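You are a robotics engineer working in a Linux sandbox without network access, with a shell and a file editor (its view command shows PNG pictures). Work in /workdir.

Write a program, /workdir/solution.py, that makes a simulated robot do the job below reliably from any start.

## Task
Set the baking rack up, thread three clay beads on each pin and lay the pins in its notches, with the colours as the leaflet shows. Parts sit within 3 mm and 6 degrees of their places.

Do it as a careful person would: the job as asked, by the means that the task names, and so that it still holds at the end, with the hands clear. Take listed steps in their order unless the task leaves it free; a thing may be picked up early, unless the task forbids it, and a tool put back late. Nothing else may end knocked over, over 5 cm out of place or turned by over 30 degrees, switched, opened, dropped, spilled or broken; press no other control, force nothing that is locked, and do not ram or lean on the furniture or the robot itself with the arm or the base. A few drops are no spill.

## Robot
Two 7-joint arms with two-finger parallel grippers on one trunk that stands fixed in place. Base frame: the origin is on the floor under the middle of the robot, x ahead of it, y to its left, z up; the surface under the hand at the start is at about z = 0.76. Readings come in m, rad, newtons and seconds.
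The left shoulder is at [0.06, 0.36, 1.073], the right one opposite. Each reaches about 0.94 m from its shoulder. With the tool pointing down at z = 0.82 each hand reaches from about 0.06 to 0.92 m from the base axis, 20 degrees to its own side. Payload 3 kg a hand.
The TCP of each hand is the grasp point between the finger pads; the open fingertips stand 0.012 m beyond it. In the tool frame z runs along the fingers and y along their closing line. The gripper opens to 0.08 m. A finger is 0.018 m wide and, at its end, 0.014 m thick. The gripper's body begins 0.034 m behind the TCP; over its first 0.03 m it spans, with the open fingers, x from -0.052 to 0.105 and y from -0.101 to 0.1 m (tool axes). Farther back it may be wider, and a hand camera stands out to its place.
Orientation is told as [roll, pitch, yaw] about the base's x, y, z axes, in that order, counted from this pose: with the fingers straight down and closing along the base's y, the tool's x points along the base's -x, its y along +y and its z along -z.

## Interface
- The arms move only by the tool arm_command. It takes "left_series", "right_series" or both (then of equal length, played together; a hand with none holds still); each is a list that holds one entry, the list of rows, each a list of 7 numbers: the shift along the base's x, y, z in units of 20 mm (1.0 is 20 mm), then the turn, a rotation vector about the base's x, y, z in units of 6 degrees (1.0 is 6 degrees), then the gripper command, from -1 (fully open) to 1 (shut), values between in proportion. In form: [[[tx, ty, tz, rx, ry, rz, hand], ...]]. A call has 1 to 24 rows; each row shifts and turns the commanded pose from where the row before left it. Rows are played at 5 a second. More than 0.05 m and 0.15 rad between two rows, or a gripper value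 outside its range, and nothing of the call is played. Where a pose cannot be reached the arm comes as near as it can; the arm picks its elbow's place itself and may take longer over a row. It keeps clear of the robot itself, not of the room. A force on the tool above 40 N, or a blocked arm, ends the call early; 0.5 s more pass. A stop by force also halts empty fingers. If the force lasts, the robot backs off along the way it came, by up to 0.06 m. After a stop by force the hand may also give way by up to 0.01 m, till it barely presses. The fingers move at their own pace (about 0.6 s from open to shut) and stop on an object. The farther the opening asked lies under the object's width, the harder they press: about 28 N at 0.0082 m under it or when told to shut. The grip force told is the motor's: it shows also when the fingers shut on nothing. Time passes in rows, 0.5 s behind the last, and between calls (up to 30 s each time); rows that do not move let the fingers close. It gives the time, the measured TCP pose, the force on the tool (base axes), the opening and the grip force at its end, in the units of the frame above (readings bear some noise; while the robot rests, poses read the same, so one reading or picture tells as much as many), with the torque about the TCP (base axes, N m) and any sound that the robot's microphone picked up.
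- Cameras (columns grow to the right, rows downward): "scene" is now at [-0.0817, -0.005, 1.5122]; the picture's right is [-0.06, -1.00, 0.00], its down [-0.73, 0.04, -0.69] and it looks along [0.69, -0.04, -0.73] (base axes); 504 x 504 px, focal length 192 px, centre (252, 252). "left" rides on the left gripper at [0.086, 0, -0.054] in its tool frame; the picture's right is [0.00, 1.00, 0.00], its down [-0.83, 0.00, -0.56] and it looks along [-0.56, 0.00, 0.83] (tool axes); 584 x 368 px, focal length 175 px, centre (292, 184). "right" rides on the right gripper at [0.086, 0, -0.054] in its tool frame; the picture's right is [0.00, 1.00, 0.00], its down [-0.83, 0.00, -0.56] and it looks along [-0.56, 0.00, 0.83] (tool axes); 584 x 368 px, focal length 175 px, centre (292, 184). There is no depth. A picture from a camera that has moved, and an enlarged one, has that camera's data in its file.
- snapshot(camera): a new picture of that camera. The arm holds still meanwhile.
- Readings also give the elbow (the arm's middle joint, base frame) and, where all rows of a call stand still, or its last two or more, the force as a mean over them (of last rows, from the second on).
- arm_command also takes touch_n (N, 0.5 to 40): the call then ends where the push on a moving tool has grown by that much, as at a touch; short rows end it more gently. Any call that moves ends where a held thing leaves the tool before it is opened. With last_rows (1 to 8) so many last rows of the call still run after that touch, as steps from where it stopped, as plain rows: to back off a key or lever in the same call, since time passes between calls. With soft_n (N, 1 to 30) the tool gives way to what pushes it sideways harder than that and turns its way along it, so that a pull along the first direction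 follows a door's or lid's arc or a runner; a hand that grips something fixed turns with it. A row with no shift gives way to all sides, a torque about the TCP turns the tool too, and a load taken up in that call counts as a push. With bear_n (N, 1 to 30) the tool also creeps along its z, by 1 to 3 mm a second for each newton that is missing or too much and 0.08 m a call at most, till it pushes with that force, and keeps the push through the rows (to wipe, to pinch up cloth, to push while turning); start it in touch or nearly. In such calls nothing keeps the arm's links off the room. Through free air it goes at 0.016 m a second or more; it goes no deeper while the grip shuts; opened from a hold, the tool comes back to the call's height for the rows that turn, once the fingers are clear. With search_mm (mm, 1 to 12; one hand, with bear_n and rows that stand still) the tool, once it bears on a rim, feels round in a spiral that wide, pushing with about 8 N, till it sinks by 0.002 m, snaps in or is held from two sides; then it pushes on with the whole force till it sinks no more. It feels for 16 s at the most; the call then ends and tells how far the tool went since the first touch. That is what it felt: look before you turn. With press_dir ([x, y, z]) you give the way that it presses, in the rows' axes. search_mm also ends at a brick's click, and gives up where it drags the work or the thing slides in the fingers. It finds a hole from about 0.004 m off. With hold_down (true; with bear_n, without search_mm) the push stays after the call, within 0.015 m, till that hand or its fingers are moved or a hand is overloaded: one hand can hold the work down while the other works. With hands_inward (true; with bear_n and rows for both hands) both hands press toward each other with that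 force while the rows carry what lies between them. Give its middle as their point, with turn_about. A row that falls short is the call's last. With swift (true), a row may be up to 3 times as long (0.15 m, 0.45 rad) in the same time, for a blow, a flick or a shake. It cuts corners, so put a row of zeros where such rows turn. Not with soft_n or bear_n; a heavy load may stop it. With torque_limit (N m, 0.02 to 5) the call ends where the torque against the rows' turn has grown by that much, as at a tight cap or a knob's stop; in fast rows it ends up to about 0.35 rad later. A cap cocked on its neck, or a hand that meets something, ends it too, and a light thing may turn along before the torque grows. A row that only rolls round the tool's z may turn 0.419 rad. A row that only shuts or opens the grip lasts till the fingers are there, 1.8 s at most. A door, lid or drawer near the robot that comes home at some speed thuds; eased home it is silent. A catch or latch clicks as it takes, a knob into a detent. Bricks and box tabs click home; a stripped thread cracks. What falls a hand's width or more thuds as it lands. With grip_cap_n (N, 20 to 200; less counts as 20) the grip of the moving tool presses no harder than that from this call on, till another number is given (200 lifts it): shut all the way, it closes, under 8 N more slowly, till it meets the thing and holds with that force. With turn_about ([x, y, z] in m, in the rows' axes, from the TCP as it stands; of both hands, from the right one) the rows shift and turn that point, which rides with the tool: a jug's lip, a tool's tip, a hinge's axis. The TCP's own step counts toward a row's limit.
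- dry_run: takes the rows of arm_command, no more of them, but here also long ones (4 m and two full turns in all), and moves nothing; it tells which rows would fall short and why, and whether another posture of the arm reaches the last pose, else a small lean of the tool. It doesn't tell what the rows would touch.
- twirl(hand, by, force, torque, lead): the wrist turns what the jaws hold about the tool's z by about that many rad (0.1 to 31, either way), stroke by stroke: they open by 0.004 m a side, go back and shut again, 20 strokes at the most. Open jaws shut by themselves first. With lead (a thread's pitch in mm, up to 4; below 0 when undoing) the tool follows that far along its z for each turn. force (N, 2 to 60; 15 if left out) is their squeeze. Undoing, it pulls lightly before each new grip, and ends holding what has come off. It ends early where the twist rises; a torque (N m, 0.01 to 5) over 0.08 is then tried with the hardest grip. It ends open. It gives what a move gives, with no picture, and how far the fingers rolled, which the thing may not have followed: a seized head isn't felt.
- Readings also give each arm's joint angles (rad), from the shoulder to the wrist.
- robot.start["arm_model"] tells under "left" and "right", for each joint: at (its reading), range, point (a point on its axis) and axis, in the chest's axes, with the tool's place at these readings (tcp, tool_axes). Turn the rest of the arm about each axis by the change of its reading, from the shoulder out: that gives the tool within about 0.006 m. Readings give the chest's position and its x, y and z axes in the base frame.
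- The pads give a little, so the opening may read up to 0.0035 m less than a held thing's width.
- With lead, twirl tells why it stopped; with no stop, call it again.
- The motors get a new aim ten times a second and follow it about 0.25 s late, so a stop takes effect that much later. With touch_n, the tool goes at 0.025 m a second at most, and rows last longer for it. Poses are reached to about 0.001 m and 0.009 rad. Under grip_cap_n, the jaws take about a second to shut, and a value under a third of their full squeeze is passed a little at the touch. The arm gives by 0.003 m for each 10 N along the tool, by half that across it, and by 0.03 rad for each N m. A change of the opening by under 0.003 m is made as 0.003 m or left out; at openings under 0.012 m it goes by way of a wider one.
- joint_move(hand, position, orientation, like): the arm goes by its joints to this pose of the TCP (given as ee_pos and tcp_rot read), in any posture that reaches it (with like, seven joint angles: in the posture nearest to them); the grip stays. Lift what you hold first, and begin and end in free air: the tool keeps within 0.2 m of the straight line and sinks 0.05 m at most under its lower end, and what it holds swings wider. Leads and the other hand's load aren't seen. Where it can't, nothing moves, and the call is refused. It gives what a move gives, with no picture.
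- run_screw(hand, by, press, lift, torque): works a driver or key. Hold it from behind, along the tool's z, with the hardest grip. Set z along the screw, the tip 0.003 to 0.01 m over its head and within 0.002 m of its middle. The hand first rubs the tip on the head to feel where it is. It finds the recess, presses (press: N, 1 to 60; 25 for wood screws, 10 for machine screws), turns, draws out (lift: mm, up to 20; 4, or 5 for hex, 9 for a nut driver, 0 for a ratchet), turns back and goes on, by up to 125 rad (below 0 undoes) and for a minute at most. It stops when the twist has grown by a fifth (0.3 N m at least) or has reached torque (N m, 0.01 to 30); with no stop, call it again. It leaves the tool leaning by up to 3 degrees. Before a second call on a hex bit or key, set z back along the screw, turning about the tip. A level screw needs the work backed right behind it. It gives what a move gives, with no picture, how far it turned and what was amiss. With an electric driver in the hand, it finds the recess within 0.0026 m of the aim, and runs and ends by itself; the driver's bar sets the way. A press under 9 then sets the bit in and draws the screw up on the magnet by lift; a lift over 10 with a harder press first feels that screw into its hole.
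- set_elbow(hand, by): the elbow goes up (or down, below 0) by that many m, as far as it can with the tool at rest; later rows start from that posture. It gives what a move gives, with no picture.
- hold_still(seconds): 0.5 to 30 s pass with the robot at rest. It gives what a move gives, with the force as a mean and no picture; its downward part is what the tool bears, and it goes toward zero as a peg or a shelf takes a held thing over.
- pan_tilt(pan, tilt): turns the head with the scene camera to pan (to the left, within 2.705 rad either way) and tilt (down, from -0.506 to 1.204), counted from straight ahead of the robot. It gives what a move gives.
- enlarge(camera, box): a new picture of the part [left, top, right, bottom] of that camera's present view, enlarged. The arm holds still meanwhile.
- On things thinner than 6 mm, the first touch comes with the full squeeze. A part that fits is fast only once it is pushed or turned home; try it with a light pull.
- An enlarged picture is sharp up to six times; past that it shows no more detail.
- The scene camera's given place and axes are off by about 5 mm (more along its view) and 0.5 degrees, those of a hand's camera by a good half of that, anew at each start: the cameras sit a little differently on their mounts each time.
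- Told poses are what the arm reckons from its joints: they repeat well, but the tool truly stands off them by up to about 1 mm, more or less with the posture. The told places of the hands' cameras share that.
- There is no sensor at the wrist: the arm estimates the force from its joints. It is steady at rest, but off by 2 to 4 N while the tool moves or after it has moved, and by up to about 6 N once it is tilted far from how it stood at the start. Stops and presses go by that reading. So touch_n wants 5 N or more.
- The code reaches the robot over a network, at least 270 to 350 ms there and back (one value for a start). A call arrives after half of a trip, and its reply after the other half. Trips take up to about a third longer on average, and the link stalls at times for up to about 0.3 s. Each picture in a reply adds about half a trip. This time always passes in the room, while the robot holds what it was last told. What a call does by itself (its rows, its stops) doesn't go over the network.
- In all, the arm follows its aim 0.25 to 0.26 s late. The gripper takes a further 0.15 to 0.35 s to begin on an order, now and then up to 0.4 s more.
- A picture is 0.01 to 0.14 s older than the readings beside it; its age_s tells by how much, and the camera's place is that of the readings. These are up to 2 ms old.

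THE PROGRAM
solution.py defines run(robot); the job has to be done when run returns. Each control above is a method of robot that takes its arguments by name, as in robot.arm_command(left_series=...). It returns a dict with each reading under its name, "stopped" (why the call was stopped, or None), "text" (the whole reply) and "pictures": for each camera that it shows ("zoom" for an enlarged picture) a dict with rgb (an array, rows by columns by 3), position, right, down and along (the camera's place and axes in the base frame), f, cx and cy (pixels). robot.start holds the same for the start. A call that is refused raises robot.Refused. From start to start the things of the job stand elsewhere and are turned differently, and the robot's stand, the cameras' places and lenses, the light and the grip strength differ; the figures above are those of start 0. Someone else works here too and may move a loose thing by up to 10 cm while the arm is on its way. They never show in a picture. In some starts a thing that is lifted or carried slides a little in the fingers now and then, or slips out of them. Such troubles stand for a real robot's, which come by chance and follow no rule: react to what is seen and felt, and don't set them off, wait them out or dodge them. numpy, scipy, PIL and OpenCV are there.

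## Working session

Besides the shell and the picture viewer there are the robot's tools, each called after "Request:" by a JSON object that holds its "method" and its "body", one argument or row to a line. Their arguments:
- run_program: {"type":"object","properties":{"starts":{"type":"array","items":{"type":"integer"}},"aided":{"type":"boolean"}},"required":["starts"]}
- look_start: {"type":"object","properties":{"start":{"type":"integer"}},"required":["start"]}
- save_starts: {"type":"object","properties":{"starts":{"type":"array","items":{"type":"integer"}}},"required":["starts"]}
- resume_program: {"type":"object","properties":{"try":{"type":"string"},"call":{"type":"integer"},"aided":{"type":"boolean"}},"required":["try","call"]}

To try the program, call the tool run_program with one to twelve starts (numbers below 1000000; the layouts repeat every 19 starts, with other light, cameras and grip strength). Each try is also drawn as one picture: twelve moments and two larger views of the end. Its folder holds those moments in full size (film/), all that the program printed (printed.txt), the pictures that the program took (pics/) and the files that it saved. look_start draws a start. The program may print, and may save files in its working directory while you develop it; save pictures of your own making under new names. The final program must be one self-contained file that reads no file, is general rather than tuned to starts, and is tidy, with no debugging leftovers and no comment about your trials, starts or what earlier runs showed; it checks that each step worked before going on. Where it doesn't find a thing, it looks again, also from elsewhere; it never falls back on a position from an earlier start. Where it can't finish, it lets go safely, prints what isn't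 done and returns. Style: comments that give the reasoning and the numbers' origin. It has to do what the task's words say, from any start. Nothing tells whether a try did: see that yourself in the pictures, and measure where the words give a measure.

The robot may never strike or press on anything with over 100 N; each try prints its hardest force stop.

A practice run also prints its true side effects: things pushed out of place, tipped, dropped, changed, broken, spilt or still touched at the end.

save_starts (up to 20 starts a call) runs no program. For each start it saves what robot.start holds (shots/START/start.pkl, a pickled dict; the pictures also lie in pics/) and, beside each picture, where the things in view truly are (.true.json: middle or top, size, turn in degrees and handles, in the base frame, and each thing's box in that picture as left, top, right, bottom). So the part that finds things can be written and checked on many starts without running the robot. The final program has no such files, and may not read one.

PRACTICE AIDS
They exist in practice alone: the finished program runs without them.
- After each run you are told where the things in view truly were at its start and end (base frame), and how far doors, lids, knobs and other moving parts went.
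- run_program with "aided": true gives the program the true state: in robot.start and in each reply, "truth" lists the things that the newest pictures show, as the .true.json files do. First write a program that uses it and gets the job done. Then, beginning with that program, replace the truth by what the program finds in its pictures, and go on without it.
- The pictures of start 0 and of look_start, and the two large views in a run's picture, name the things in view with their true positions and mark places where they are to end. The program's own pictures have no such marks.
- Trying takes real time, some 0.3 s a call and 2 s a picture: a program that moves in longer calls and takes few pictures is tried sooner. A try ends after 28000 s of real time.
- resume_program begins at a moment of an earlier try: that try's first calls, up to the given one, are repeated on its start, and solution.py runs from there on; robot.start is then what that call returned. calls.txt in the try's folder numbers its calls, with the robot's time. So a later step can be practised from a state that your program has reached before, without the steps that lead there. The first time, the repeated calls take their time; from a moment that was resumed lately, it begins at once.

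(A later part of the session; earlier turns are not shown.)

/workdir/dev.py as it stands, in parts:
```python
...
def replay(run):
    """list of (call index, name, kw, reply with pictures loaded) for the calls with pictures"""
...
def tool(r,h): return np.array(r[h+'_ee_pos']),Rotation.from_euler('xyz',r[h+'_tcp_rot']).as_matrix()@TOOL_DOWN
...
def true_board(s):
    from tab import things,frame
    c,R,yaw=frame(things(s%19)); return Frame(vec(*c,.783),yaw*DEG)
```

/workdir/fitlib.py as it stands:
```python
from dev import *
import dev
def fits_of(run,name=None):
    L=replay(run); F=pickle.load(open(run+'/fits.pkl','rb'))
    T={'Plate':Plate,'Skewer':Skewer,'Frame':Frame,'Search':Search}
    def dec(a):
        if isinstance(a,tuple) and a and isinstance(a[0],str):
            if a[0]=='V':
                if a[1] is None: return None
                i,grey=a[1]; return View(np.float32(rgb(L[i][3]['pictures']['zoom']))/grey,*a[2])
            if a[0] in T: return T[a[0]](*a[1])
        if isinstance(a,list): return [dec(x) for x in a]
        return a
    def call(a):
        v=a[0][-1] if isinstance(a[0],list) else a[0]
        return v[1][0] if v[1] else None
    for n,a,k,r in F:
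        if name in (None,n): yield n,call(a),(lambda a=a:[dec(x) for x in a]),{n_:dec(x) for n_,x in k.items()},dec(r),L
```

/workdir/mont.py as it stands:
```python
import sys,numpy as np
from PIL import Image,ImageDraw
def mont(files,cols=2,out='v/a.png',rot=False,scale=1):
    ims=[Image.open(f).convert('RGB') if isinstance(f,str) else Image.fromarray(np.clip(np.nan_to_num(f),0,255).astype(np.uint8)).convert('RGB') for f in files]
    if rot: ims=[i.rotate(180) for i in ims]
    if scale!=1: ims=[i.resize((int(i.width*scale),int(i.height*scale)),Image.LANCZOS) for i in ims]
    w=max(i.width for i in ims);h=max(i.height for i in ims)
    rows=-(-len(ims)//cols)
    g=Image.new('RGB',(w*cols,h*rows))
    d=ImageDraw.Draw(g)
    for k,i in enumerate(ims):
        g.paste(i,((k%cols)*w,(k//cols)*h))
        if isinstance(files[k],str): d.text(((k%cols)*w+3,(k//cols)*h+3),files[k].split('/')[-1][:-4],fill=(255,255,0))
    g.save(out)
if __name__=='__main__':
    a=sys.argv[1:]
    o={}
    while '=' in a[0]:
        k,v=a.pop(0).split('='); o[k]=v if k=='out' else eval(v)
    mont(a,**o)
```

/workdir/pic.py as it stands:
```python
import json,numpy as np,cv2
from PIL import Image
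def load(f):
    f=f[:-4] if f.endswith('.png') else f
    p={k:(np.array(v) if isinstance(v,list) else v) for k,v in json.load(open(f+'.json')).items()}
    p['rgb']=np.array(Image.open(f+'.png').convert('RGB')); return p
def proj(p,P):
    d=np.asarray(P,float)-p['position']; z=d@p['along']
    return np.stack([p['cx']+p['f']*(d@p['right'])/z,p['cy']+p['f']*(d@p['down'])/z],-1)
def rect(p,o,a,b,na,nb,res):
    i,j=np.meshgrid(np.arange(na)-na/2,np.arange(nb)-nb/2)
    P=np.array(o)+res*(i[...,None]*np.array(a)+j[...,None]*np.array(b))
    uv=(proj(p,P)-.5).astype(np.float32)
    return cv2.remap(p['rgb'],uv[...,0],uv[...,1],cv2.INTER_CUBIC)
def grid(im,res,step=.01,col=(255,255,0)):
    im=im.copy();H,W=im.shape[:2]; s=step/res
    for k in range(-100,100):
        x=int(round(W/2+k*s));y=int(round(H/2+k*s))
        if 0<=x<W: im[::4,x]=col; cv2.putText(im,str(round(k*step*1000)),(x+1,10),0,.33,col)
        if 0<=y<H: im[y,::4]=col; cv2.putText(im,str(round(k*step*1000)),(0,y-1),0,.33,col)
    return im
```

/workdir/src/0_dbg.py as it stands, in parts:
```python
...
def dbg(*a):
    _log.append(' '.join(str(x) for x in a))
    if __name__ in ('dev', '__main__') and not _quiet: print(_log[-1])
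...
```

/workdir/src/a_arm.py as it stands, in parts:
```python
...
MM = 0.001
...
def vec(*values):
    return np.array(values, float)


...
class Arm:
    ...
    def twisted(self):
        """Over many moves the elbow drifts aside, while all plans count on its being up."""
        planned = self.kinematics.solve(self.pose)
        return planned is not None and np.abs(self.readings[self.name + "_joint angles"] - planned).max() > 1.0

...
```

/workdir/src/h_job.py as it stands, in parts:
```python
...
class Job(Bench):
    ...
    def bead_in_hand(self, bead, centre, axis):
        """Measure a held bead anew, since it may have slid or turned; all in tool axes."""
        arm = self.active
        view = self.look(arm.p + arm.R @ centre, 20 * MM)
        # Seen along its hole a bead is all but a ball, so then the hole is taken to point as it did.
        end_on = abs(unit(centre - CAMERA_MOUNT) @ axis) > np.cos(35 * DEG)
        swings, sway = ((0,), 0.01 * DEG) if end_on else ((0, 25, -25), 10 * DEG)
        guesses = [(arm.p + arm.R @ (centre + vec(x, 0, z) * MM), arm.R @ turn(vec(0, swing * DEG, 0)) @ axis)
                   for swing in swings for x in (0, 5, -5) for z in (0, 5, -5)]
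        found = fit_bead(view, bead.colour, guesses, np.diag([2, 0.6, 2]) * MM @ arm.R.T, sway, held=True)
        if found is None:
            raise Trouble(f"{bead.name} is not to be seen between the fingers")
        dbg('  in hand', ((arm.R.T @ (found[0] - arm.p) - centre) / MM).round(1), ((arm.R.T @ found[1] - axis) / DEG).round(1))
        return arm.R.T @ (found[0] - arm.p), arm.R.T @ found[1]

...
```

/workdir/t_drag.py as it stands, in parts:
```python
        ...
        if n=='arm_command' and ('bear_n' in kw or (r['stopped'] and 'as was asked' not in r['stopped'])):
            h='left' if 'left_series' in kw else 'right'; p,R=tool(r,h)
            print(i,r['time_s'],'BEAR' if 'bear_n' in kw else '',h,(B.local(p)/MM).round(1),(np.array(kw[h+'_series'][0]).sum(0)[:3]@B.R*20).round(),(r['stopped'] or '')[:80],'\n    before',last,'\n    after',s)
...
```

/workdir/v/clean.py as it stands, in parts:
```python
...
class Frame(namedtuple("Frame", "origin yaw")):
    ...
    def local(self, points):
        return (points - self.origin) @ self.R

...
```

```bash
cd /workdir; python3 t_end.py 034 2>&1 | tail -14; awk '/bead 1 of the far/{p=1} p' runs/034_start101/dbg.txt | cut -c1-170 | head -70
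```

```text
100 base moved [0. 0. 0.] 0.0 side 0.5 [ 0.5 -0.   0. ] pin 1.1 [ 1.  -0.  -0.5] bead 2.0 [-2. -0.  0.]
101 base moved [0. 0. 0.] 0.0 side 0.5 [0.5 0.  0. ] pin 150.8 [-140.   -50.    25.5] bead 317.5 [315.  -9. -39.]
102 base moved [ 1. -1.  0.] 0.0 side 2.2 [-0.4  2.1  0. ] pin 1.9 [ 0.   1.8 -0.5] bead 2.6 [0.5 2.5 0. ]
103 base moved [0. 0. 0.] 0.0 side 0.3 [ 0.3 -0.   0. ] pin 0.9 [ 0.7  0.3 -0.5] bead 1.3 [1.2 0.4 0. ]
104 base moved [0. 0. 0.] 0.0 side 0.5 [-0.5  0.   0. ] pin 1.1 [ 1.   0.  -0.5] bead 2.0 [2. 0. 0.]
105 base moved [0. 0. 0.] 0.0 side 0.5 [0.5 0.  0. ] pin 0.5 [-0.  -0.  -0.5] bead 2.0 [-2.  0.  0.]
94 base moved [0. 0. 0.] 0.0 side 1.2 [ 1.  -0.7  0. ] pin 1.6 [1.4 0.4 0.5] bead 2.0 [ 1.9 -0.7  0. ]
95 base moved [0. 0. 0.] 0.0 side 0.8 [ 0.4 -0.7  0. ] pin 1.5 [ 0.  -1.4 -0.5] bead 2.0 [-1.9 -0.7  0. ]
96 base moved [0. 0. 0.] 0.0 side 0.5 [-0.5  0.   0. ] pin 1.5 [ 1.   1.  -0.5] bead 1.4 [1. 1. 0.]
97 base moved [0. 0. 0.] 0.0 side 0.5 [ 0.5 -0.   0. ] pin 1.5 [ 1.   1.  -0.5] bead 2.2 [2. 1. 0.]
98 base moved [0. 0. 0.] 0.0 side 0.8 [-0.4  0.7  0. ] pin 1.1 [-0.7  0.7 -0.5] bead 1.9 [-1.2  1.4  0. ]
99 base moved [0. 0. 0.] 0.0 side 0.8 [ 0.4 -0.7  0. ] pin 1.5 [ 0.  -1.4 -0.5] bead 2.6 [-1.9 -1.7  0. ]
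bead 1 of the far pin left tilt 0 open 0.04
   bead fit [1.9 0.5 0.5 0.5 0.9 0.8 0.4] [0.92 1.  ]
   pin fit [ 1.4  1.7 -1.2  0.8  1.5] [0.83 0.58 0.96 0.5 ]
   bead fit [2.  0.4 1.9 1.9 0.5 1.9 2.  2.  0.4 2.  2.  0.6 1.9 0.4 1.6 1.  1.9 0.5 1.9 1.1 0.6 0.9 0.3 1.5 2.  2.  0.4] [0.97 1.  ]
  in hand [-0.4  0.1  0.2] [ 0.1  0.3 -0. ]
  thread tilt 0 [1.  0.3 0.8] [-0.7 -0.2  1.4]
   bead fit [1.8] [0.81 1.  ]
   bead fit [1.8 0.5 0.6 0.6 0.7 0.6 0.4] [0.86 0.96]
bead 2 of the far pin left tilt -8 open 0.04
TROUBLE bead 2 of the far pin is no longer as it was 338.1 [ 0.265 -0.085  0.048]
   bead fit [1.9 0.5 0.9 0.6 0.5 0.4 0.5] [0.94 0.93]
bead 2 of the far pin left tilt 0 open 0.04
   bead fit [2.  0.9 0.9 1.  0.5 0.4 0.5] [1. 1.]
   pin fit [ 1.5  1.5 -1.3  2.5  1.2] [0.83 0.33 0.88 0.67]
   bead fit [1.8 0.5 0.5 0.7 0.6 1.8 1.8 1.8 0.6 1.8 1.8 0.6 0.9 0.5 0.7 1.8 1.8 0.6 0.9 1.  0.6 1.1 0.5 1.3 0.6 1.8 0.4] [1.   0.79]
  in hand [-0.7  0.2  0.6] [0.2 0.5 0. ]
  thread tilt 0 [-0.2  0.5  0.4] [-0.9  0.4  2.4]
   bead fit [1.8] [0.92 0.93]
  untwist left [-1.  -0.8 -0.3  2.5 -0.2  1.4  0.2]
   bead fit [1.9 0.6 0.5 0.6 0.7 0.7 0.6] [0.86 1.  ]
bead 3 of the far pin right tilt -8 open 0.04
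  untwist right [-1.3 -0.7 -0.   2.5 -0.   1.4  0. ]
   bead fit [2.  0.5 0.4 0.5 0.9 1.  0.9] [1. 1.]
   pin fit [ 1.2  2.3 -1.3  1.9  2.1] [0.88 0.67 1.   0.58]
   bead fit [1.9 0.4 1.9 1.9 0.6 1.9 1.9 1.9 0.6 1.9 0.9 0.8 1.9 0.5 0.6 0.9 1.9 0.8 1.9 0.8 1.5 0.9 0.6 1.4 1.9 1.9 0.6] [0.97 0.93]
  in hand [-0.7  0.1  0.2] [ 0.2  0.  -0. ]
  thread tilt -8 [ 0.4 -0.2  0.7] [ 0.1 -0.8 -0.2]
   bead fit [0.2] [0.14 0.11]
  untwist right [-2.9  1.5  2.4  2.4 -0.9  2.   1. ]
   bead fit [0.3] [0.17 0.18]
   bead fit [0.3] [0.17 0.11]
  untwist right [-1.4 -0.7  0.   2.5  0.   1.4 -0. ]
  untwist right [-1.1 -0.7 -0.2  2.5 -0.1  1.4  0.1]
  untwist left [-0.9 -0.8 -0.3  2.5 -0.2  1.4  0.2]
  untwist right [-1.2 -0.7 -0.1  2.5 -0.1  1.4  0.1]
  untwist right [-1.2 -0.7 -0.   2.5 -0.   1.4  0. ]
  untwist right [-1.3 -0.7 -0.   2.5 -0.   1.4  0. ]
  untwist left [-2.9  1.5  2.4  2.4 -0.9  2.1  1. ]
  untwist left [-2.9  1.6  2.4  2.4 -0.9  2.1  1. ]
  untwist left [-0.6 -0.9 -0.5  2.5 -0.4  1.5  0.4]
TROUBLE bead 3 of the far pin is not to be found 777.1 [ 0.5   -0.129  0.192]
  untwist right [-1.4 -0.7  0.1  2.5  0.1  1.4 -0.1]
  untwist right [-1.3 -0.7 -0.   2.5 -0.   1.4  0. ]
  miss 19.8 1.9
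TROUBLE the right hand does not reach its pose 862.3 [-0.116  0.043  0.125]
  miss 18.6 2.0
  ESCAPE
  untwist right [-0.9 -0.7 -0.3  2.4 -0.2  1.5  0.2]
  miss 20.9 0.9
TROUBLE the left hand does not reach its pose 903.1 [-0.116  0.046  0.126]
  miss 21.0 0.9
TROUBLE the left hand does not reach its pose 906.9 [ 0.251 -0.009  0.168]
  untwist left [-1.1 -0.7 -0.1  2.5 -0.1  1.4  0.1]
  untwist right [-1.1 -0.7 -0.2  2.5 -0.1  1.4  0.1]
  untwist right [-2.9  1.6  2.4  2.4 -0.9  2.1  1. ]
  miss 22.1 2.5
TROUBLE the right hand does not reach its pose 986.6 [-0.123  0.045  0.127]
  miss 22.3 2.1
  ESCAPE
  untwist right [-1.3 -0.7  0.   2.5 -0.   1.4  0. ]
  untwist left [-1.3 -0.7 -0.   2.5  0.   1.4  0. ]
  untwist left [-1.4 -0.7  0.1  2.5  0.1  1.4 -0.1]
  untwist left [-0.9 -0.8 -0.3  2.5 -0.2  1.4  0.2]
  untwist right [-1.7 -0.8  0.3  2.5  0.2  1.4 -0.2]
  untwist left [-1.5 -0.7  0.1  2.5  0.1  1.4 -0.1]
  untwist left [-0.6 -0.9 -0.5  2.5 -0.4  1.5  0.4]
  untwist right [-1.3 -0.7 -0.   2.5  0.   1.4  0. ]
TROUBLE bead 3 of the far pin is not to be found 1263.1 [ 0.421 -0.21   0.215]
  untwist left [-1.5 -0.7  0.1  2.5  0.1  1.4 -0.1]
  untwist right [-1.1 -0.7 -0.2  2.5 -0.1  1.4  0.1]
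```

```bash
cd /workdir; grep -v -E "bead fit|side fit|base fit|  in hand|thread tilt|board fit|leaflet|  base |skewer fit" runs/034_start98/dbg.txt | cut -c1-170 | head -90
```

```text
  untwist right [-0.5 -0.9 -0.6  2.5 -0.5  1.5  0.5]
  side 0 at [ 0.6 -0.9 -0.8] [0.  0.3 0.1]
side 0 0 left 0 0 [-38. -52.  20.]
  insert rim 9.8 [ 0.1  0.6 -0.2] [-3.   0.5  3.4]
  side 0 at [ 0.2  0.1 -1.3] [ 0.   0.5 -0. ]
  side 1 at [ 1.  -0.5 -0.6] [0.  0.3 0.1]
side 1 1 left 0 0 [ 38. -32.  20.]
  insert rim 9.7 [ 0.6  0.4 -0.4] [-2.3  0.4  2.2]
  side 1 at [ 0.8  0.5 -1. ] [ 0.3 -0.4  0.2]
bead 1 of the far pin left tilt 16 open 0.04
   pin fit [-1.7 -0.1 -0.2 -0.5  0.2] [0.88 0.75 0.96 0.92]
  miss 31.5 0.4
TROUBLE the left hand does not reach its pose 218.7 [-0.127  0.011  0.156]
  miss 4.7 0.0
   pin fit [-0.9 -0.1 -0.7 -1.1  0.1] [0.92 1.   1.   0.83]
TROUBLE the left hand has no clear route 239.4 [-0.158  0.011  0.193]
  miss 3.1 0.6
   pin fit [-0.9 -0.  -0.7 -0.5  0.1] [0.96 1.   0.96 0.75]
TROUBLE the left hand has no clear route 253.5 [-0.156  0.013  0.195]
  miss 122.9 0.5
TROUBLE the left hand does not reach its pose 266.9 [-0.171 -0.072  0.155]
TROUBLE the left hand has no clear route 266.9 [-0.171 -0.072  0.155]
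  untwist left [ 0.2 -1.5 -0.8  2.4 -0.9  1.9  0.9]
  untwist right [-1.2 -0.7 -0.1  2.5 -0.   1.4  0. ]
  untwist right [-0.8 -0.8 -0.4  2.5 -0.3  1.4  0.3]
bead 1 of the far pin left tilt 16 open 0.04
   pin fit [-0.9 -0.1 -0.5 -1.1  0.2] [0.96 0.92 1.   1.  ]
  untwist left [-2.9  1.6  2.4  2.4 -0.9  2.   1. ]
  untwist right [-1.2 -0.7 -0.1  2.5 -0.   1.3  0. ]
bead 2 of the far pin left tilt -16 open 0.04
  untwist right [-1.3 -0.7 -0.   2.5 -0.   1.4  0. ]
   pin fit [-1.  -0.  -0.8 -1.1  0.2] [0.92 1.   0.92 1.  ]
  untwist left [-1.8 -0.8  0.4  2.5  0.3  1.4 -0.3]
  untwist left [-1.3 -0.7  0.   2.5 -0.   1.3  0. ]
bead 3 of the far pin right tilt 35 open 0.04
  untwist left [-1.3 -0.7 -0.   2.5 -0.   1.4 -0. ]
   pin fit [-0.9 -0.8 -1.5 -0.1  0.2] [0.79 0.5  0.83 1.  ]
  untwist right [-0.4 -1.  -0.7  2.5 -0.5  1.5  0.6]
  untwist right [-1.5 -0.7  0.1  2.5  0.1  1.4 -0.1]
bead 1 of the middle pin left tilt 0 open 0.04
  untwist right [-1.3 -0.7 -0.   2.5 -0.   1.4  0. ]
   pin fit [-1.1 -0.2 -0.3 -0.8  0.7] [1.   0.67 0.96 0.92]
bead 2 of the middle pin right tilt 35 open 0.04
  untwist left [-1.1 -0.7 -0.2  2.5 -0.1  1.4  0.1]
   pin fit [-0.6 -0.5 -1.2 -0.7 -0.3] [0.96 1.   1.   0.67]
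  untwist right [-0.4 -1.  -0.6  2.5 -0.5  1.5  0.5]
  untwist right [-1.4 -0.7  0.1  2.5  0.1  1.4 -0.1]
bead 3 of the middle pin left tilt 0 open 0.04
  untwist right [-1.3 -0.7 -0.   2.5 -0.   1.4  0. ]
   pin fit [-1.3 -0.3 -0.5 -1.3 -0. ] [0.96 0.75 0.92 1.  ]
  untwist left [-1.8 -0.8  0.4  2.5  0.3  1.4 -0.3]
  untwist left [-1.3 -0.7 -0.   2.5 -0.   1.4  0. ]
bead 1 of the near pin left tilt 0 open 0.03
   pin fit [-0.9 -0.3 -0.4 -0.4  0.9] [0.92 1.   0.92 0.67]
  untwist left [-2.9  1.5  2.4  2.4 -0.9  2.1  1. ]
bead 2 of the near pin left tilt 35 open 0.03
   pin fit [-1.2 -0.2 -0.7 -0.9  0.1] [0.83 0.83 1.   0.83]
  untwist left [-1.6 -0.8  0.2  2.5  0.2  1.4 -0.2]
  untwist left [-2.9  1.6  2.4  2.4 -0.9  2.1  1. ]
bead 3 of the near pin left tilt 0 open 0.04
  untwist left [-1.2 -0.7 -0.   2.5 -0.   1.4  0. ]
   pin fit [-2.9 -0.4 -0.2 -1.3  1.1] [0.75 0.75 0.42 0.58]
   pin fit [-0.5  0.4 -0.8 -1.8 -2.1] [0.58 0.83 0.33 0.5  0.83 0.75]
   pin fit [-0.5  0.5 -0.8 -1.8 -2.7] [0.46 0.83 0.29 0.5  0.88 0.75 0.42 0.67]
TROUBLE the near pin is not to be seen in the block 1039.4 [-0.146 -0.081  0.177]
   pin fit [-1.  -1.  -0.3 -0.8 -0.4] [0.92 0.83 0.83 0.5 ]
  untwist left [-2.9  1.6  2.4  2.4 -0.9  2.1  1. ]
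   pin fit [-0.9 -0.5 -0.5 -0.8  0.6] [0.88 1.   0.83 1.  ]
pin 0 left -45
  pin in hand [-0.7 -0.3  0.3] [-1.2  0.2  1.2]
  lay [-0.7 -0.2  0.3] [-3.1  0.5  0. ]
  laid 0 [-0.2  1.  -1.5] [ 0.3 -0.1] [-1.6 -2.3 -3.1]
  untwist left [ 1.1  0.9 -2.6  2.5  0.4  1.5 -0.4]
  slide 0 2.2 right [-0.5  0.2  0.3]
  slid [ 1.2 -0.2 -0.6] [-0.8  0.5 -0.1]
  laid 0 [-0.1  0.8 -1.2] [ 0.1 -0.2] [-0.3 -0.9 -1.6]
  untwist right [-1.  -0.8 -0.2  2.5 -0.2  1.4  0.2]
  untwist left [-1.2 -0.7 -0.1  2.5 -0.   1.4  0. ]
   pin fit [-0.9 -0.4 -0.7 -0.9 -0.1] [1.  1.  1.  0.5]
pin 1 left -45
  untwist left [-1.3 -0.7 -0.   2.5 -0.   1.4  0. ]
  pin in hand [-0.6 -0.   0.1] [-1.3  0.4  1.4]
  lay [-0.6 -0.1  0. ] [-2.9  2.1 -0.2]
  untwist left [-1.7 -0.8  0.3  2.5  0.2  1.4 -0.2]
  laid 1 [-0.6  0.9 -1.2] [-0.1 -0.3] [-2.  -3.  -3.5]
  slide 0 2.5 left [ 0.9  0.4 -0. ]
  slid [ 3.2  1.3 -0. ] [-4.5 -0.6 -0.5]
  laid 1 [-0.3  1.9 -1.1] [-0.1 -0.1] [ 0.6 -0.2 -0.7]
  untwist left [-2.9  1.5  2.4  2.4 -0.9  2.1  1. ]
   pin fit [-1.2 -0.8 -0.6 -1.  -1.2] [0.92 1.   0.62 0.92]
```

```bash
cd /workdir; cat > t_a.py <<'E'
from fitlib import *
run='runs/034_start101'
L=replay(run); B=true_board(101)
out=[]
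for n,c,a,k,r,L in fits_of(run,'fit_bead'):
    t=L[c][3]['time_s']
    if 400<t<560: print(c,t,r and (B.local(r[0])/MM).round(1), k)
last=None
for i,n,kw,r in L:
    if 400<r['time_s']<520:
        k=[(t['name'][:9],(B.local(np.array(t['centre']))/MM).round(1).tolist(),t['tilt']) for t in r.get('truth',[]) if ('bead' in t['name'] and np.linalg.norm((B.local(np.array(t['centre']))-vec(-.14,.04,0))[:2])<.03)]
        h='right'; p,R=tool(r,h)
        print(i,r['time_s'],n[:7],(B.local(p)/MM).round(1),r['right_gripper_width'],k if k!=last else '', (r.get('stopped') or '')[:60]); last=k
E
python3 t_a.py | cut -c1-260 | head -70
```

```text
217 408.7 [241.   11.7  -4.1] {}
223 423.3 [240.5  11.7  -4. ] {}
239 446.2 [-141.2   50.2  171.7] {'held': True}
249 463.1 None {}
257 484.5 None {}
260 488.2 None {}
213 401.5 arm_com [ 688.7 -514.   370.3] 0.08 [('clay bead', [-139.0, 40.0, 30.0], 0), ('clay bead', [-140.0, 40.0, 50.0], 0), ('bead pin', [-139.0, 40.0, 52.0], 0)] 
214 403.0 joint_m [ 688.8 -514.   370.2] 0.08  
215 403.0 dry_run [ 688.8 -514.   370.2] 0.08  
216 408.7 arm_com [249.6  18.  105.3] 0.08  
217 408.7 enlarge [249.6  18.  105.3] 0.08  
218 408.7 dry_run [249.6  18.  105.3] 0.08  
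219 416.4 arm_com [ 690.1 -514.4  370. ] 0.04  
220 417.5 joint_m [ 688.9 -514.8  370.2] 0.04  
221 417.5 dry_run [ 688.9 -514.8  370.2] 0.04  
222 423.3 arm_com [240.6  11.2  45.7] 0.04  
223 423.3 enlarge [240.6  11.2  45.7] 0.04  
224 425.5 arm_com [240.9  11.3  45.9] 0.04  
225 426.7 arm_com [240.1  12.1  46.1] 0.04  
226 427.9 arm_com [240.8  11.8  45.9] 0.04  
227 431.2 arm_com [240.2  12.1   1.4] 0.04  
228 432.4 arm_com [241.4  11.9   1.4] 0.04  
229 433.6 arm_com [240.2  11.    1.3] 0.04  
230 434.8 arm_com [240.2  12.    1.5] 0.04  
231 436.4 arm_com [240.2  11.9   1.5] 0.02  
232 438.7 arm_com [240.8  11.9  27.4] 0.02  
233 438.7 dry_run [240.8  11.9  27.4] 0.02  
234 442.6 arm_com [-133.9   47.2  177. ] 0.02 [('clay bead', [-139.0, 40.0, 30.0], 0), ('clay bead', [-140.0, 40.0, 50.0], 0), ('clay bead', [-132.0, 49.0, 172.0], 19), ('bead pin', [-139.0, 40.0, 52.0], 0)] 
235 442.6 enlarge [-133.9   47.2  177. ] 0.02 [('clay bead', [-139.0, 40.0, 30.0], 0), ('clay bead', [-140.0, 40.0, 50.0], 0), ('clay bead', [-133.0, 49.0, 172.0], 19), ('bead pin', [-139.0, 40.0, 52.0], 0)] 
236 442.6 dry_run [-133.9   47.2  177. ] 0.02  
237 446.2 arm_com [-140.5   47.7  176.7] 0.02 [('clay bead', [-139.0, 40.0, 30.0], 0), ('clay bead', [-140.0, 40.0, 50.0], 0), ('clay bead', [-141.0, 50.0, 172.0], 19), ('bead pin', [-139.0, 40.0, 52.0], 0)] 
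238 446.2 enlarge [-140.5   47.7  176.7] 0.02  
239 446.2 enlarge [-140.5   47.7  176.7] 0.02  
240 446.2 dry_run [-140.5   47.7  176.7] 0.02  
241 451.3 arm_com [-140.2   39.8  149.3] 0.02 [('clay bead', [-139.0, 40.0, 30.0], 0), ('clay bead', [-140.0, 40.0, 50.0], 0), ('clay bead', [-140.0, 40.0, 144.0], 0), ('bead pin', [-139.0, 40.0, 52.0], 0)] 
242 452.7 arm_com [-139.8   38.7  133.5] 0.02 [('clay bead', [-139.0, 40.0, 30.0], 0), ('clay bead', [-140.0, 40.0, 50.0], 0), ('clay bead', [-140.0, 39.0, 128.0], 1), ('bead pin', [-139.0, 40.0, 52.0], 0)] 
243 453.9 arm_com [-139.4   38.7  134.6] 0.02 [('clay bead', [-139.0, 40.0, 30.0], 0), ('clay bead', [-140.0, 40.0, 50.0], 0), ('clay bead', [-140.0, 40.0, 129.0], 0), ('bead pin', [-139.0, 40.0, 52.0], 0)] 
244 457.2 arm_com [-139.4   39.5  113. ] 0.02 [('clay bead', [-139.0, 40.0, 30.0], 0), ('clay bead', [-140.0, 40.0, 50.0], 0), ('clay bead', [-139.0, 40.0, 108.0], 0), ('bead pin', [-139.0, 40.0, 52.0], 0)] 
245 458.8 arm_com [-139.4   39.4  112.9] 0.034 [('clay bead', [-141.0, 39.0, 30.0], 3), ('clay bead', [-143.0, 38.0, 50.0], 3), ('clay bead', [-143.0, 38.0, 70.0], 3), ('bead pin', [-142.0, 38.0, 52.0], 3)] 
246 460.4 arm_com [-139.3   39.5  152.7] 0.034  
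247 460.4 dry_run [-139.3   39.5  152.7] 0.034  
248 463.1 arm_com [-125.7   25.7  180.2] 0.034  
249 463.1 enlarge [-125.7   25.7  180.2] 0.034  
250 463.1 dry_run [-125.7   25.7  180.2] 0.034  
251 469.6 arm_com [ 624.  -470.9  354.3] 0.034  
252 471.2 arm_com [ 689.8 -514.   369.7] 0.034  
253 477.0 joint_m [ 688.6 -514.7  370. ] 0.034  
254 477.0 dry_run [ 688.6 -514.7  370. ] 0.034  
255 482.9 arm_com [-55.2  -5.2 195. ] 0.034  
256 484.5 arm_com [-118.7   40.1  180.3] 0.034  
257 484.5 enlarge [-118.7   40.1  180.3] 0.034  
258 484.5 dry_run [-118.7   40.1  180.3] 0.034  
259 488.2 arm_com [-124.    27.2  180.6] 0.034  
260 488.2 enlarge [-124.    27.2  180.6] 0.034  
261 488.2 dry_run [-124.    27.2  180.6] 0.034  
262 492.5 arm_com [232.9  18.2 109.1] 0.034  
263 492.5 enlarge [232.9  18.2 109.1] 0.034  
264 492.5 dry_run [232.9  18.2 109.1] 0.034  
265 496.4 arm_com [233.1   8.  108.7] 0.034  
266 496.4 enlarge [233.1   8.  108.7] 0.034  
267 496.4 dry_run [233.1   8.  108.7] 0.034  
268 499.6 arm_com [185.4 -19.1 191.8] 0.034  
269 499.6 enlarge [185.4 -19.1 191.8] 0.034  
270 499.6 dry_run [185.4 -19.1 191.8] 0.034  
271 502.3 arm_com [237.4  22.4 191.4] 0.034  
272 502.3 enlarge [237.4  22.4 191.4] 0.034  
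273 502.3 dry_run [237.4  22.4 191.4] 0.034  
274 505.7 arm_com [ 237.  -197.7  192. ] 0.034  
275 505.7 enlarge [ 237.  -197.7  192. ] 0.034  
276 505.7 dry_run [ 237.  -197.7  192. ] 0.034  
```

```bash
cd /workdir; cat t_end.py; cat > t_acc.py <<'E'
from dev import *
import re
rows=[]
for run in sorted(glob.glob('runs/03[24]_*'))+[r for a in sys.argv[1:] for r in sorted(glob.glob(f'runs/{a}_*'))]:
    st=int(run.split('start')[1]); B=true_board(st)
    txt=open(run+'/dbg.txt').read()
    last={}
    for m in re.finditer(r'laid (\d) \[(.*?)\] \[(.*?)\] \[(.*?)\]',txt): last[int(m[1])]=[np.array(m[k].split(),float) for k in (2,3,4)]
    if len(last)<3: continue
    log=pickle.load(open(run+'/log.pkl','rb'))
    T=[r['truth'] for n,k,r in log if sum('pin' in t['name'] or 'clay' in t['name'] for t in r.get('truth',[]))==12][-1]
    base=[t for n,k,r in log for t in r.get('truth',[]) if 'rack base' in t['name']][-1]
    if np.linalg.norm(B.local(np.array(base['centre']))[:2])>1.2*MM: print(run,'base moved'); continue
    P=np.array([B.local(np.array(t['centre'])) for t in T if 'bead pin' in t['name']])/MM
    Q=np.array([B.local(np.array(t['centre'])) for t in T if 'clay' in t['name']])/MM
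    for k,v in enumerate((40,0,-40)):
        p=P[np.abs(P[:,1]-v).argmin()]; q=Q[np.abs(Q[:,1]-v)<10]; q=q[q[:,0].argsort()]
        if len(q)!=3: continue
        rows.append(np.r_[last[k][0][:2],p[0],np.r_[p[1],q[:,1]].mean()-v,last[k][2],q[:,0]-[-21,0,21]])
    print(st,txt.count(' slide '),end=' | ')
R=np.array(rows); print()
for name,d in ('pin u',R[:,0]-R[:,2]),('v',R[:,1]-R[:,3]),('bead u',(R[:,4:7]-R[:,7:]).ravel()),('bead u mean',(R[:,4:7]-R[:,7:]).mean(1)),('true v',R[:,3]),('true pin u',R[:,2]),('true stack u',R[:,7:].mean(1)),('meas max',np.abs(R[:,4:7]).max(1)): print(name,d.mean().round(2),d.std().round(2),np.abs(d).max().round(2))
print(R[:,4:7].mean(0),R[:,7:].mean(0))
E
python3 t_acc.py
```

```text
from dev import *
import dev
dev._quiet=True
for run in sorted(glob.glob('runs/%s_start*'%sys.argv[1])):
    s=int(run.split('start')[1]); log=pickle.load(open(run+'/log.pkl','rb'))
    T=[r['truth'] for n,k,r in log if r.get('truth') and sum('pin' in t['name'] for t in r['truth'])==3 and sum('clay bead' in t['name'] for t in r['truth'])==9][-1]
    B0=[t for n,k,r in log for t in r.get('truth',[]) if 'rack base' in t['name']]
    b=B0[-1]; key=[k for k in b if 'turn' in k or 'yaw' in k][0]
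    B=Frame(vec(*B0[0]['centre'][:2],.783),B0[0][key]*DEG)
    out={}
    for t in T:
        p=B.local(np.array(t['centre']))/MM
        if 'side' in t['name']: g=[(u,0,14) for u in(-38.5,38.5)];n='side'
        elif 'bead pin' in t['name']: g=[(0,v,26.5) for v in(-40,0,40)];n='pin'
        elif 'clay bead' in t['name']: g=[(u,v,26) for v in(-40,0,40) for u in(-21,0,21)];n='bead'
        else: continue
        d=p-np.array(g); d=d[np.linalg.norm(d,axis=1).argmin()]; out.setdefault(n,[]).append(d)
    print(s,'base moved',(np.array(b['centre'])-B0[0]['centre']).round(4)*1000,b[key]-B0[0][key],' '.join(f"{n} {np.linalg.norm(d,axis=1).max():.1f} {np.array(d)[np.linalg.norm(d,axis=1).argmax()].round(1)}" for n,d in out.items()))
67 3 | 68 3 | 69 3 | 70 3 | 71 3 | 72 4 | 73 3 | 74 3 | 75 3 | 76 3 | 77 3 | 78 3 | 100 3 | runs/034_start102 base moved
103 3 | 104 3 | 105 3 | 94 4 | 95 3 | 96 3 | 97 3 | 98 4 | 99 3 | 
pin u -0.34 0.35 1.0
v 0.48 0.69 1.37
bead u -0.04 0.38 1.1
bead u mean -0.04 0.29 0.93
true v -0.01 0.39 1.0
true pin u 0.58 0.6 2.0
true stack u 0.08 0.51 1.18
meas max 1.11 0.31 1.9
[ 0.70151515  0.0969697  -0.6530303 ] [ 0.93378137  0.1434522  -0.82533416]
```

```bash
cd /workdir; cat > t_b.py <<'E'
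from dev import *
run=sys.argv[1]; st=int(run.split('start')[1]); B=true_board(st); a,b=map(float,sys.argv[2:4])
log=pickle.load(open(run+'/log.pkl','rb')); t=0
for i,(n,kw,r) in enumerate(log):
    t=r.get('time_s',t)
    if a<t<b:
        h='left' if 'left_series' in kw or kw.get('hand')=='left' or kw.get('camera')=='left' else 'right'
        if n=='dry_run':
            rows=np.array(kw[h+'_series'][0]); print(i,'  dry',len(rows),(rows.sum(0)[:3]@B.R*20).round(),r['text'][:150].replace('\n',' '))
        elif n!='enlarge':
            p,R=tool(r,h); rows=np.array(kw.get(h+'_series',[[[0]*7]])[0])
            extra=[l for l in r['text'].split('\n') if ':' not in l[:32] or 'stopped' in l or 'short' in l]
            print(i,t,h[0],(B.local(p)/MM).round(),(rows.sum(0)[:3]@B.R*20).round(),(B.R.T@R[:,2]).round(2),np.round(r[h+'_joint angles'],1),' '.join(extra)[:200])
E
python3 t_b.py runs/034_start98 200 285
```

```text
118 201.1 l [-149.   44.  176.] [ 24. 110. 148.] [-0.44  0.12 -0.89] [ 0.7  1.1 -0.7  0.8  0.2  1.   0.9] left joints allow a turn about the tool's z of: [4.712, -1.222]
120   dry 9 [4. 6. 0.] every row is in reach
121 204.6 l [-145.   49.  176.] [4. 6. 0.] [-0.23  0.4  -0.89] [ 0.6  0.9 -0.4  1.1  0.3  0.7 -0. ] left joints allow a turn about the tool's z of: [4.014, -2.269]
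124   dry 24 [  6.  -9. -25.] every row is in reach
125 213.7 l [   3. -269.  163.] [ 148. -317.  -13.] [ 0.02  0.01 -1.  ] [ 2.  -0.4 -1.7  2.3 -0.5  0.8 -1.3] left joints allow a turn about the tool's z of: [2.793, -3.665]
126 218.7 l [-127.   11.  156.] [-142.  308.  -13.] [-0.19  0.18 -0.97] [ 2.9 -1.5 -1.6  1.1 -1.7  1.4 -2.3] left hand out of reach, approached as far as the arm can: row 18 (row 18: joint 1 at its end (1 is at the shoulder); short by 0.031 m and 0.0 rad) left joints allow a turn about the tool's z of: [1.22
127 220.4 l [-129.   10.  172.] [ 0.  0. 20.] [-0.19  0.18 -0.97] [ 2.9 -1.4 -1.6  1.1 -1.6  1.4 -2.3] left hand out of reach, approached as far as the arm can: row 5 (row 5: joint 1 at its end (1 is at the shoulder); short by 0.004 m and 0.0 rad) left joints allow a turn about the tool's z of: [1.222,
128 221.6 l [-128.   10.  175.] [2. 1. 4.] [-0.19  0.18 -0.97] [ 2.9 -1.4 -1.6  1.1 -1.6  1.4 -2.3] left joints allow a turn about the tool's z of: [1.222, -4.363]
129   dry 23 [-11.  38.  -1.] left hand would fall short: row 22, 23 (row 22: joint 1 at its end (1 is at the shoulder); short by 0.005 m and 0.0 rad; another posture of the arm re
130   dry 23 [-11.  38.  -1.] left hand would fall short: row 1, 22, 23 (row 1: joint 1 at its end (1 is at the shoulder); short by 0.012 m and 0.0 rad; another posture of the arm 
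131   dry 22 [-11.  38.  -1.] left hand would fall short: row 1, 2, 20, 21, 22 (row 1: joint 1 at its end (1 is at the shoulder); short by 0.031 m and 0.0 rad; another posture of t
132   dry 22 [-11.  38.  -1.] left hand would fall short: row 1, 2, 20, 21, 22 (row 1: joint 1 at its end (1 is at the shoulder); short by 0.072 m and 0.0 rad; another posture of t
133   dry 22 [-15.  38.  -1.] every row is in reach
134 229.2 l [   3. -270.  174.] [ 131. -280.   -0.] [ 0.12  0.24 -0.96] [ 1.9 -1.4 -1.5  2.4 -1.4  1.3 -0.1] left joints allow a turn about the tool's z of: [3.491, -2.269]
135 233.3 l [-144.   49.  174.] [-146.  318.   -0.] [-0.12  0.44 -0.89] [ 2.8 -1.5 -1.6  1.1 -1.6  1.1  0.3] left joints allow a turn about the tool's z of: [3.84, -1.745]
137   dry 9 [-6. -4.  0.] left hand would fall short: row 5, 6, 7, 8 (row 5: joint 1 at its end (1 is at the shoulder); short by 0.001 m and 0.087 rad; another posture of the a
138   dry 9 [-6. -4.  0.] left hand would fall short: row 5, 6, 7, 8 (row 5: joint 1 at its end (1 is at the shoulder); short by 0.001 m and 0.087 rad; another posture of the a
139   dry 23 [-6. -4.  0.] left hand would fall short: row 22, 23 (row 22: joint 1 at its end (1 is at the shoulder); short by 0.025 m and 0.0 rad; another posture of the arm re
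140   dry 9 [-6. -4.  0.] left hand would fall short: row 4, 5, 6, 7, 8 (row 4: joint 1 at its end (1 is at the shoulder); short by 0.001 m and 0.052 rad; another posture of th
141   dry 23 [-6. -4.  0.] left hand would fall short: row 22, 23 (row 22: joint 1 at its end (1 is at the shoulder); short by 0.026 m and 0.0 rad; another posture of the arm re
142   dry 13 [-6. -4. -0.] left hand would fall short: row 3, 5, 6, 7, 8, 9, 10 (row 3: joint 1 at its end (1 is at the shoulder); short by 0.019 m and 0.0 rad; another posture 
143   dry 23 [-6. -4. -0.] left hand would fall short: row 2, 21, 22, 23 (row 2: joint 1 at its end (1 is at the shoulder); short by 0.02 m and 0.0 rad; another posture of the a
144   dry 9 [-14. -37.  19.] every row is in reach
145 239.4 l [-158.   11.  193.] [-14. -37.  19.] [ 0.3   0.52 -0.8 ] [ 2.7 -1.5 -1.6  1.1 -1.1  1.1 -0.8] left joints allow a turn about the tool's z of: [2.793, -2.967]
148   dry 24 [ 16.  28. -44.] left hand would fall short: row 23, 24 (row 23: joint 1 at its end (1 is at the shoulder); short by 0.021 m and 0.0 rad; another posture of the arm re
149   dry 24 [ 16.  28. -44.] left hand would fall short: row 23, 24 (row 23: joint 1 at its end (1 is at the shoulder); short by 0.024 m and 0.0 rad; another posture of the arm re
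150   dry 22 [ 16.  28. -44.] left hand would fall short: row 20, 21, 22 (row 20: joint 1 at its end (1 is at the shoulder); short by 0.032 m and 0.0 rad; another posture of the ar
151 245.2 l [-158.   12.  213.] [ 0.  0. 20.] [ 0.3   0.52 -0.8 ] [ 2.7 -1.5 -1.6  1.1 -1.1  1.1 -0.8] left joints allow a turn about the tool's z of: [2.793, -2.967]
152   dry 9 [ 14.  37. -39.] every row is in reach
153 248.7 l [-144.   48.  173.] [ 14.  37. -39.] [-0.12  0.44 -0.89] [ 2.9 -1.4 -1.8  1.1 -1.4  1.   0.3] left joints allow a turn about the tool's z of: [3.84, -1.745]
155   dry 9 [-14. -37.  19.] every row is in reach
156 252.3 l [-158.   11.  192.] [-14. -37.  19.] [ 0.3   0.53 -0.79] [ 2.7 -1.5 -1.6  1.1 -1.1  1.1 -0.8] left joints allow a turn about the tool's z of: [2.793, -2.967]
157 253.5 l [-156.   13.  195.] [2. 1. 2.] [ 0.3   0.52 -0.8 ] [ 2.7 -1.5 -1.6  1.1 -1.1  1.1 -0.8] left joints allow a turn about the tool's z of: [2.793, -2.967]
160   dry 21 [ 16.  27. -44.] left hand would fall short: row 20, 21 (row 20: joint 1 at its end (1 is at the shoulder); short by 0.03 m and 0.0 rad; another posture of the arm rea
161   dry 21 [ 16.  27. -44.] left hand would fall short: row 20, 21 (row 20: joint 1 at its end (1 is at the shoulder); short by 0.033 m and 0.0 rad; another posture of the arm re
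162   dry 22 [ 16.  27. -44.] left hand would fall short: row 20, 21, 22 (row 20: joint 1 at its end (1 is at the shoulder); short by 0.041 m and 0.0 rad; another posture of the ar
163   dry 23 [ -17.  -80. -162.] left hand would fall short: row 14, 15, 16 (row 14: joint 1 at its end (1 is at the shoulder); short by 0.004 m and 0.122 rad; another posture of the 
164   dry 22 [ -17.  -80. -162.] every row is in reach
165 263.9 l [ -26. -284.  155.] [ 130. -296.  -39.] [ 0.07 -0.04 -1.  ] [ 2.  -0.9 -1.6  2.3 -0.9  1.2  1.2] left joints allow a turn about the tool's z of: [5.061, -1.396]
166 266.9 l [-171.  -71.  155.] [-147.  216. -122.] [ 0.28 -0.   -0.96] [ 2.9 -1.3 -1.9  0.8 -0.9  1.6  1.3] left hand out of reach, approached as far as the arm can: row 11 (row 11: joint 1 at its end (1 is at the shoulder); short by 0.005 m and 0.0 rad) left joints allow a turn about the tool's z of: [4.88
167   dry 21 [ 258.   78. -119.] left hand would fall short: row 2, 3, 4, 5, 6, 7, 8, 9, 10, 11, 12, 13, 14, 15, 16, 17, 18, 19, 20, 21 (row 2: joint 1 at its end (1 is at the shoulde
168   dry 22 [ 258.   78. -119.] left hand would fall short: row 20, 21, 22 (row 20: joint 1 at its end (1 is at the shoulder); short by 0.058 m and 0.035 rad; another posture of the 
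169   dry 22 [ 258.   78. -119.] left hand would fall short: row 1, 20, 21, 22 (row 1: joint 1 at its end (1 is at the shoulder); short by 0.014 m and 0.0 rad; another posture of the 
170   dry 24 [ 258.   78. -119.] left hand would fall short: row 1, 2, 21, 22, 23, 24 (row 1: joint 1 at its end (1 is at the shoulder); short by 0.021 m and 0.0 rad; another posture 
171   dry 21 [ 258.   78. -119.] left hand would fall short: row 1, 2, 17, 18, 19, 20, 21 (row 1: joint 1 at its end (1 is at the shoulder); short by 0.062 m and 0.0 rad; another post
172   dry 6 [  -3.    4. -123.] every row is in reach
173 277.8 l [-174.  -69.   32.] [  -3.    4. -123.] [ 0.28  0.   -0.96] [ 2.8 -1.6 -1.7  0.8 -1.2  1.5  1.3] left joints allow a turn about the tool's z of: [4.887, -0.698]
174 281.8 l [-173.  -69.    3.] [  0.   0. -30.] [ 0.28  0.   -0.96] [ 2.9 -1.7 -1.6  0.8 -1.3  1.5  1.3] left joints allow a turn about the tool's z of: [4.887, -0.698]
175 283.4 l [-173.  -69.    1.] [0. 0. 0.] [ 0.28  0.   -0.96] [ 2.9 -1.7 -1.6  0.8 -1.3  1.5  1.3] left joints allow a turn about the tool's z of: [4.887, -0.698]
176 284.9 l [-173.  -69.   42.] [ 0.  0. 40.] [ 0.28  0.   -0.96] [ 2.8 -1.6 -1.7  0.8 -1.2  1.5  1.3] left joints allow a turn about the tool's z of: [4.887, -0.698]
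177   dry 21 [ 101. -820.  327.] every row is in reach
```

```bash
cd /workdir; grep -l set_elbow *.py src*/*.py; grep -l set_elbow runs/*/calls.txt | head; cat x_jm.py; for r in runs/03[24]_*; do echo -n "$(basename $r) $(grep -c untwist $r/dbg.txt) $(grep -c TROUBLE $r/dbg.txt) | "; done; grep -h TROUBLE runs/032_*/dbg.txt | cut -c1-100
```

```text
x_ins.py
runs/020_start3/calls.txt
runs/021_start13/calls.txt
runs/021_start5/calls.txt
runs/021_start9/calls.txt

def run(robot):
    j = Job(robot); j.calibrate(); j.furnish(Frame(vec(.46,.41,.783),-np.pi/2))
    L,Rr=j.arms
    def q(a): return np.round(a.readings[a.name+'_joint angles'],2), np.round(a.readings[a.name+'_elbow'],2)
    def reset(a):
        pose=a.kinematics.parked; t=a.readings['time_s']; before=q(a)
        try: r=robot.joint_move(hand=a.name, position=pose.p.tolist(), orientation=Rotation.from_matrix(pose.R@TOOL_DOWN).as_euler('xyz').tolist(), like=a.kinematics.solve(pose).tolist())
        except robot.Refused as e: dbg('refused',e); return
        a.readings.update(r); a.pose=pose; a.resync()
        dbg('reset',a.name,before,q(a),a.kinematics.solve(pose).round(2),round(r['time_s']-t,1),a.p,r['stopped'])
    def dry(a,poses):
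        r=robot.dry_run(**a.rows(poses)); dbg('dry',[k for k in r],r['text'][:500],'|',r.get('stopped'))
    for a in L,Rr: j.park(a); reset(a)
    for p in Pose(vec(.3137,.42,.888),1.53,-.21),Pose(vec(.3,.196,.887),.53,-.21),Pose(vec(.5,.2,.95),0,0):
        w=j.room.route(Rr,p); dry(Rr,w); j.travel(Rr,p); dbg(q(Rr),Rr.p)
    dry(Rr,[Pose(vec(.5,.3,1.),0,0),Pose(vec(.12,.36,1.1),0,0)])
    dry(Rr,[Pose(vec(1.2,.3,1.),0,0)])
    dry(Rr,[Pose(vec(.5,0,1.),2.5,0),Pose(vec(.5,0,1.),5,0)])
    j.park(Rr); reset(Rr)
    rng=np.random.default_rng(0)
    for n in range(3):
        for k in range(8):
            p=vec(rng.uniform(.3,.5),rng.uniform(.15,.6),.96); y=rng.choice(L.kinematics.yaws(p,.5)); pose=Pose(p,y,rng.uniform(-.5,.5))
            if L.kinematics.ease(pose)>.15:
                try: L.move(*j.room.route(L,pose))
                except Trouble as t: dbg(t)
                dbg('   ',q(L),L.kinematics.solve(pose).round(2))
        if n==1:
            L.move(L.pose.at_height(1.1)._replace(tilt=0))
        else:
            j.park(L)
        reset(L)
032_start67 8 1 | 032_start68 2 0 | 032_start69 7 0 | 032_start70 8 0 | 032_start71 8 0 | 032_start72 15 0 | 032_start73 13 0 | 032_start74 16 4 | 032_start75 9 0 | 032_start76 6 0 | 032_start77 9 0 | 032_start78 7 0 | 034_start100 17 0 | 034_start101 103 14 | 034_start102 22 0 | 034_start103 6 0 | 034_start104 6 0 | 034_start105 9 0 | 034_start94 10 0 | 034_start95 6 0 | 034_start96 15 1 | 034_start97 12 1 | 034_start98 31 6 | 034_start99 11 0 | TROUBLE bead 1 of the near pin is no longer as it was 506.7 [ 0.285 -0.053  0.046]
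TROUBLE the middle pin is not to be seen in the hand 791.0 [0.058 0.    0.062]
TROUBLE the middle pin is not to be seen in the hand 797.5 [0.059 0.002 0.062]
TROUBLE the middle pin is not to be seen in the hand 804.1 [0.059 0.002 0.062]
TROUBLE the left hand does not reach its pose 1074.5 [-0.139 -0.088  0.115]
```

```bash
cd /workdir; python3 - <<'E'
import pickle,glob,numpy as np
for run in ['runs/020_start3','runs/021_start13','runs/021_start5','runs/021_start9']:
    try: log=pickle.load(open(run+'/log.pkl','rb'))
    except Exception as e: print(e); continue
    prev=None;k=0
    for n,kw,r in log:
        if n=='set_elbow' and k<4:
            k+=1
            h=kw['hand']; print(run,kw,np.round(prev[h+'_joint angles'],1),np.round(prev[h+'_elbow'],2),'->',np.round(r[h+'_joint angles'],1),np.round(r[h+'_elbow'],2),round(r['time_s']-prev['time_s'],1),[l for l in r['text'].split('\n') if 'elbow' in l and ':' not in l[:14]])
        if 'left_elbow' in r: prev=r
E
grep -n -B3 -A8 set_elbow x_ins.py | head -40
```

```text
runs/020_start3 {'hand': 'left', 'by': 0.3} [ 0.1  1.1  0.3  0.9 -0.3  1.1 -0.5] [0.38 0.31 1.14] -> [ 0.1  1.1  0.3  0.9 -0.3  1.1 -0.5] [0.38 0.31 1.14] 1.1 []
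runs/021_start13 {'hand': 'left', 'by': 0.3} [ 0.8  1.2 -0.9  1.1  0.5  0.9  1. ] [0.32 0.17 1.15] -> [ 0.6  1.  -0.4  1.1 -0.1  0.9  1.2] [0.33 0.22 1.18] 2.9 []
runs/021_start13 {'hand': 'left', 'by': 0.3} [-0.6  1.2  1.   1.6 -1.2  0.   0.1] [0.36 0.47 1.16] -> [-0.3  0.9  0.8  1.7  1.  -0.  -1.7] [0.34 0.38 1.23] 3.2 []
runs/021_start5 {'hand': 'right', 'by': 0.3} [ 0.7  1.   0.8  1.2 -0.7  1.  -0. ] [ 0.24 -0.12  1.2 ] -> [ 0.7  1.   0.8  1.2 -0.7  1.  -0. ] [ 0.24 -0.12  1.2 ] 1.2 []
runs/021_start5 {'hand': 'right', 'by': 0.3} [ 0.7  1.5  1.5  1.  -1.4  1.3 -0.3] [ 0.26 -0.1   1.09] -> [ 0.7  1.5  1.5  1.  -1.4  1.3 -0.3] [ 0.26 -0.1   1.09] 1.4 []
runs/021_start5 {'hand': 'left', 'by': 0.3} [-0.9  0.1  0.8  2.8 -0.3  0.7 -0.1] [0.15 0.39 1.38] -> [-0.9  0.1  0.8  2.8 -0.3  0.7 -0.1] [0.15 0.39 1.38] 1.2 []
runs/021_start5 {'hand': 'right', 'by': 0.3} [-2.9  1.6  2.4  2.4 -0.9  2.1  1. ] [-0.23 -0.5   1.14] -> [-2.9  1.6  2.4  2.4 -0.9  2.1  1. ] [-0.23 -0.5   1.14] 1.2 []
runs/021_start9 {'hand': 'left', 'by': 0.3} [-0.7  0.3  0.9  2.6 -0.4  0.6 -2.6] [0.22 0.41 1.35] -> [-0.5  0.3  0.8  2.6 -0.3  0.6 -2.7] [0.21 0.38 1.36] 1.4 []
runs/021_start9 {'hand': 'left', 'by': 0.3} [-0.8  0.5  0.8  1.9 -0.4  1.1 -2.9] [0.25 0.47 1.32] -> [-0.4  0.4  0.4  1.9 -0.2  1.  -3.1] [0.25 0.42 1.33] 3.1 []
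runs/021_start9 {'hand': 'left', 'by': 0.3} [-0.7  0.8  1.   2.  -1.4  1.5 -0.5] [0.3  0.47 1.26] -> [-0.2  0.5  0.5  2.  -1.1  1.2 -0.6] [0.28 0.37 1.31] 1.9 []
runs/021_start9 {'hand': 'left', 'by': 0.3} [-1.4 -0.2  1.1  2.6 -0.2  0.2  0.6] [0.13 0.34 1.39] -> [-1.4 -0.2  1.1  2.6 -0.2  0.2  0.6] [0.13 0.34 1.39] 3.0 []
7-    arm, take, put = j.plan_side(side, plate)
8-    dbg('side', side, arm.name, round(put.tilt / DEG), (j.base.local(put.p) / MM).round())
9-    j.travel(arm, take.moved(40 * MM * UP))
10:    r = robot.set_elbow(hand=arm.name, by=0.3); dbg(r['text'][-400:], r[arm.name+'_joint angles'], arm.readings[arm.name+'_joint angles'], r['time_s'], arm.readings['time_s'], np.array(r[arm.name+'_ee_pos'])-arm.p)
11-    arm.readings.update(r); arm.resync()
12-    j.take(arm, take, 2.5 * MM, 7 * MM)
13-    j.lift(("side", side), cubes((plate_points(plate, 20 * MM) - arm.p) @ arm.R, 5 * MM), 25 * MM)
14-    j.look(plate_points(Plate(plate.centre + 25*MM*UP, plate.R), 1), 5*MM)
15-    j.travel(arm, put.moved(40 * MM * UP))
16-    j.look(j.base.at(rectangle(*BASE)), 10 * MM)
17-    R = j.base.R
18-    for du, dv, dy in (-7,0,0),(2,0,0),(-2,2,0),(1.5,-2.5,0),(0,0,1.5),(2,1,-1),(0,0,0):
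```

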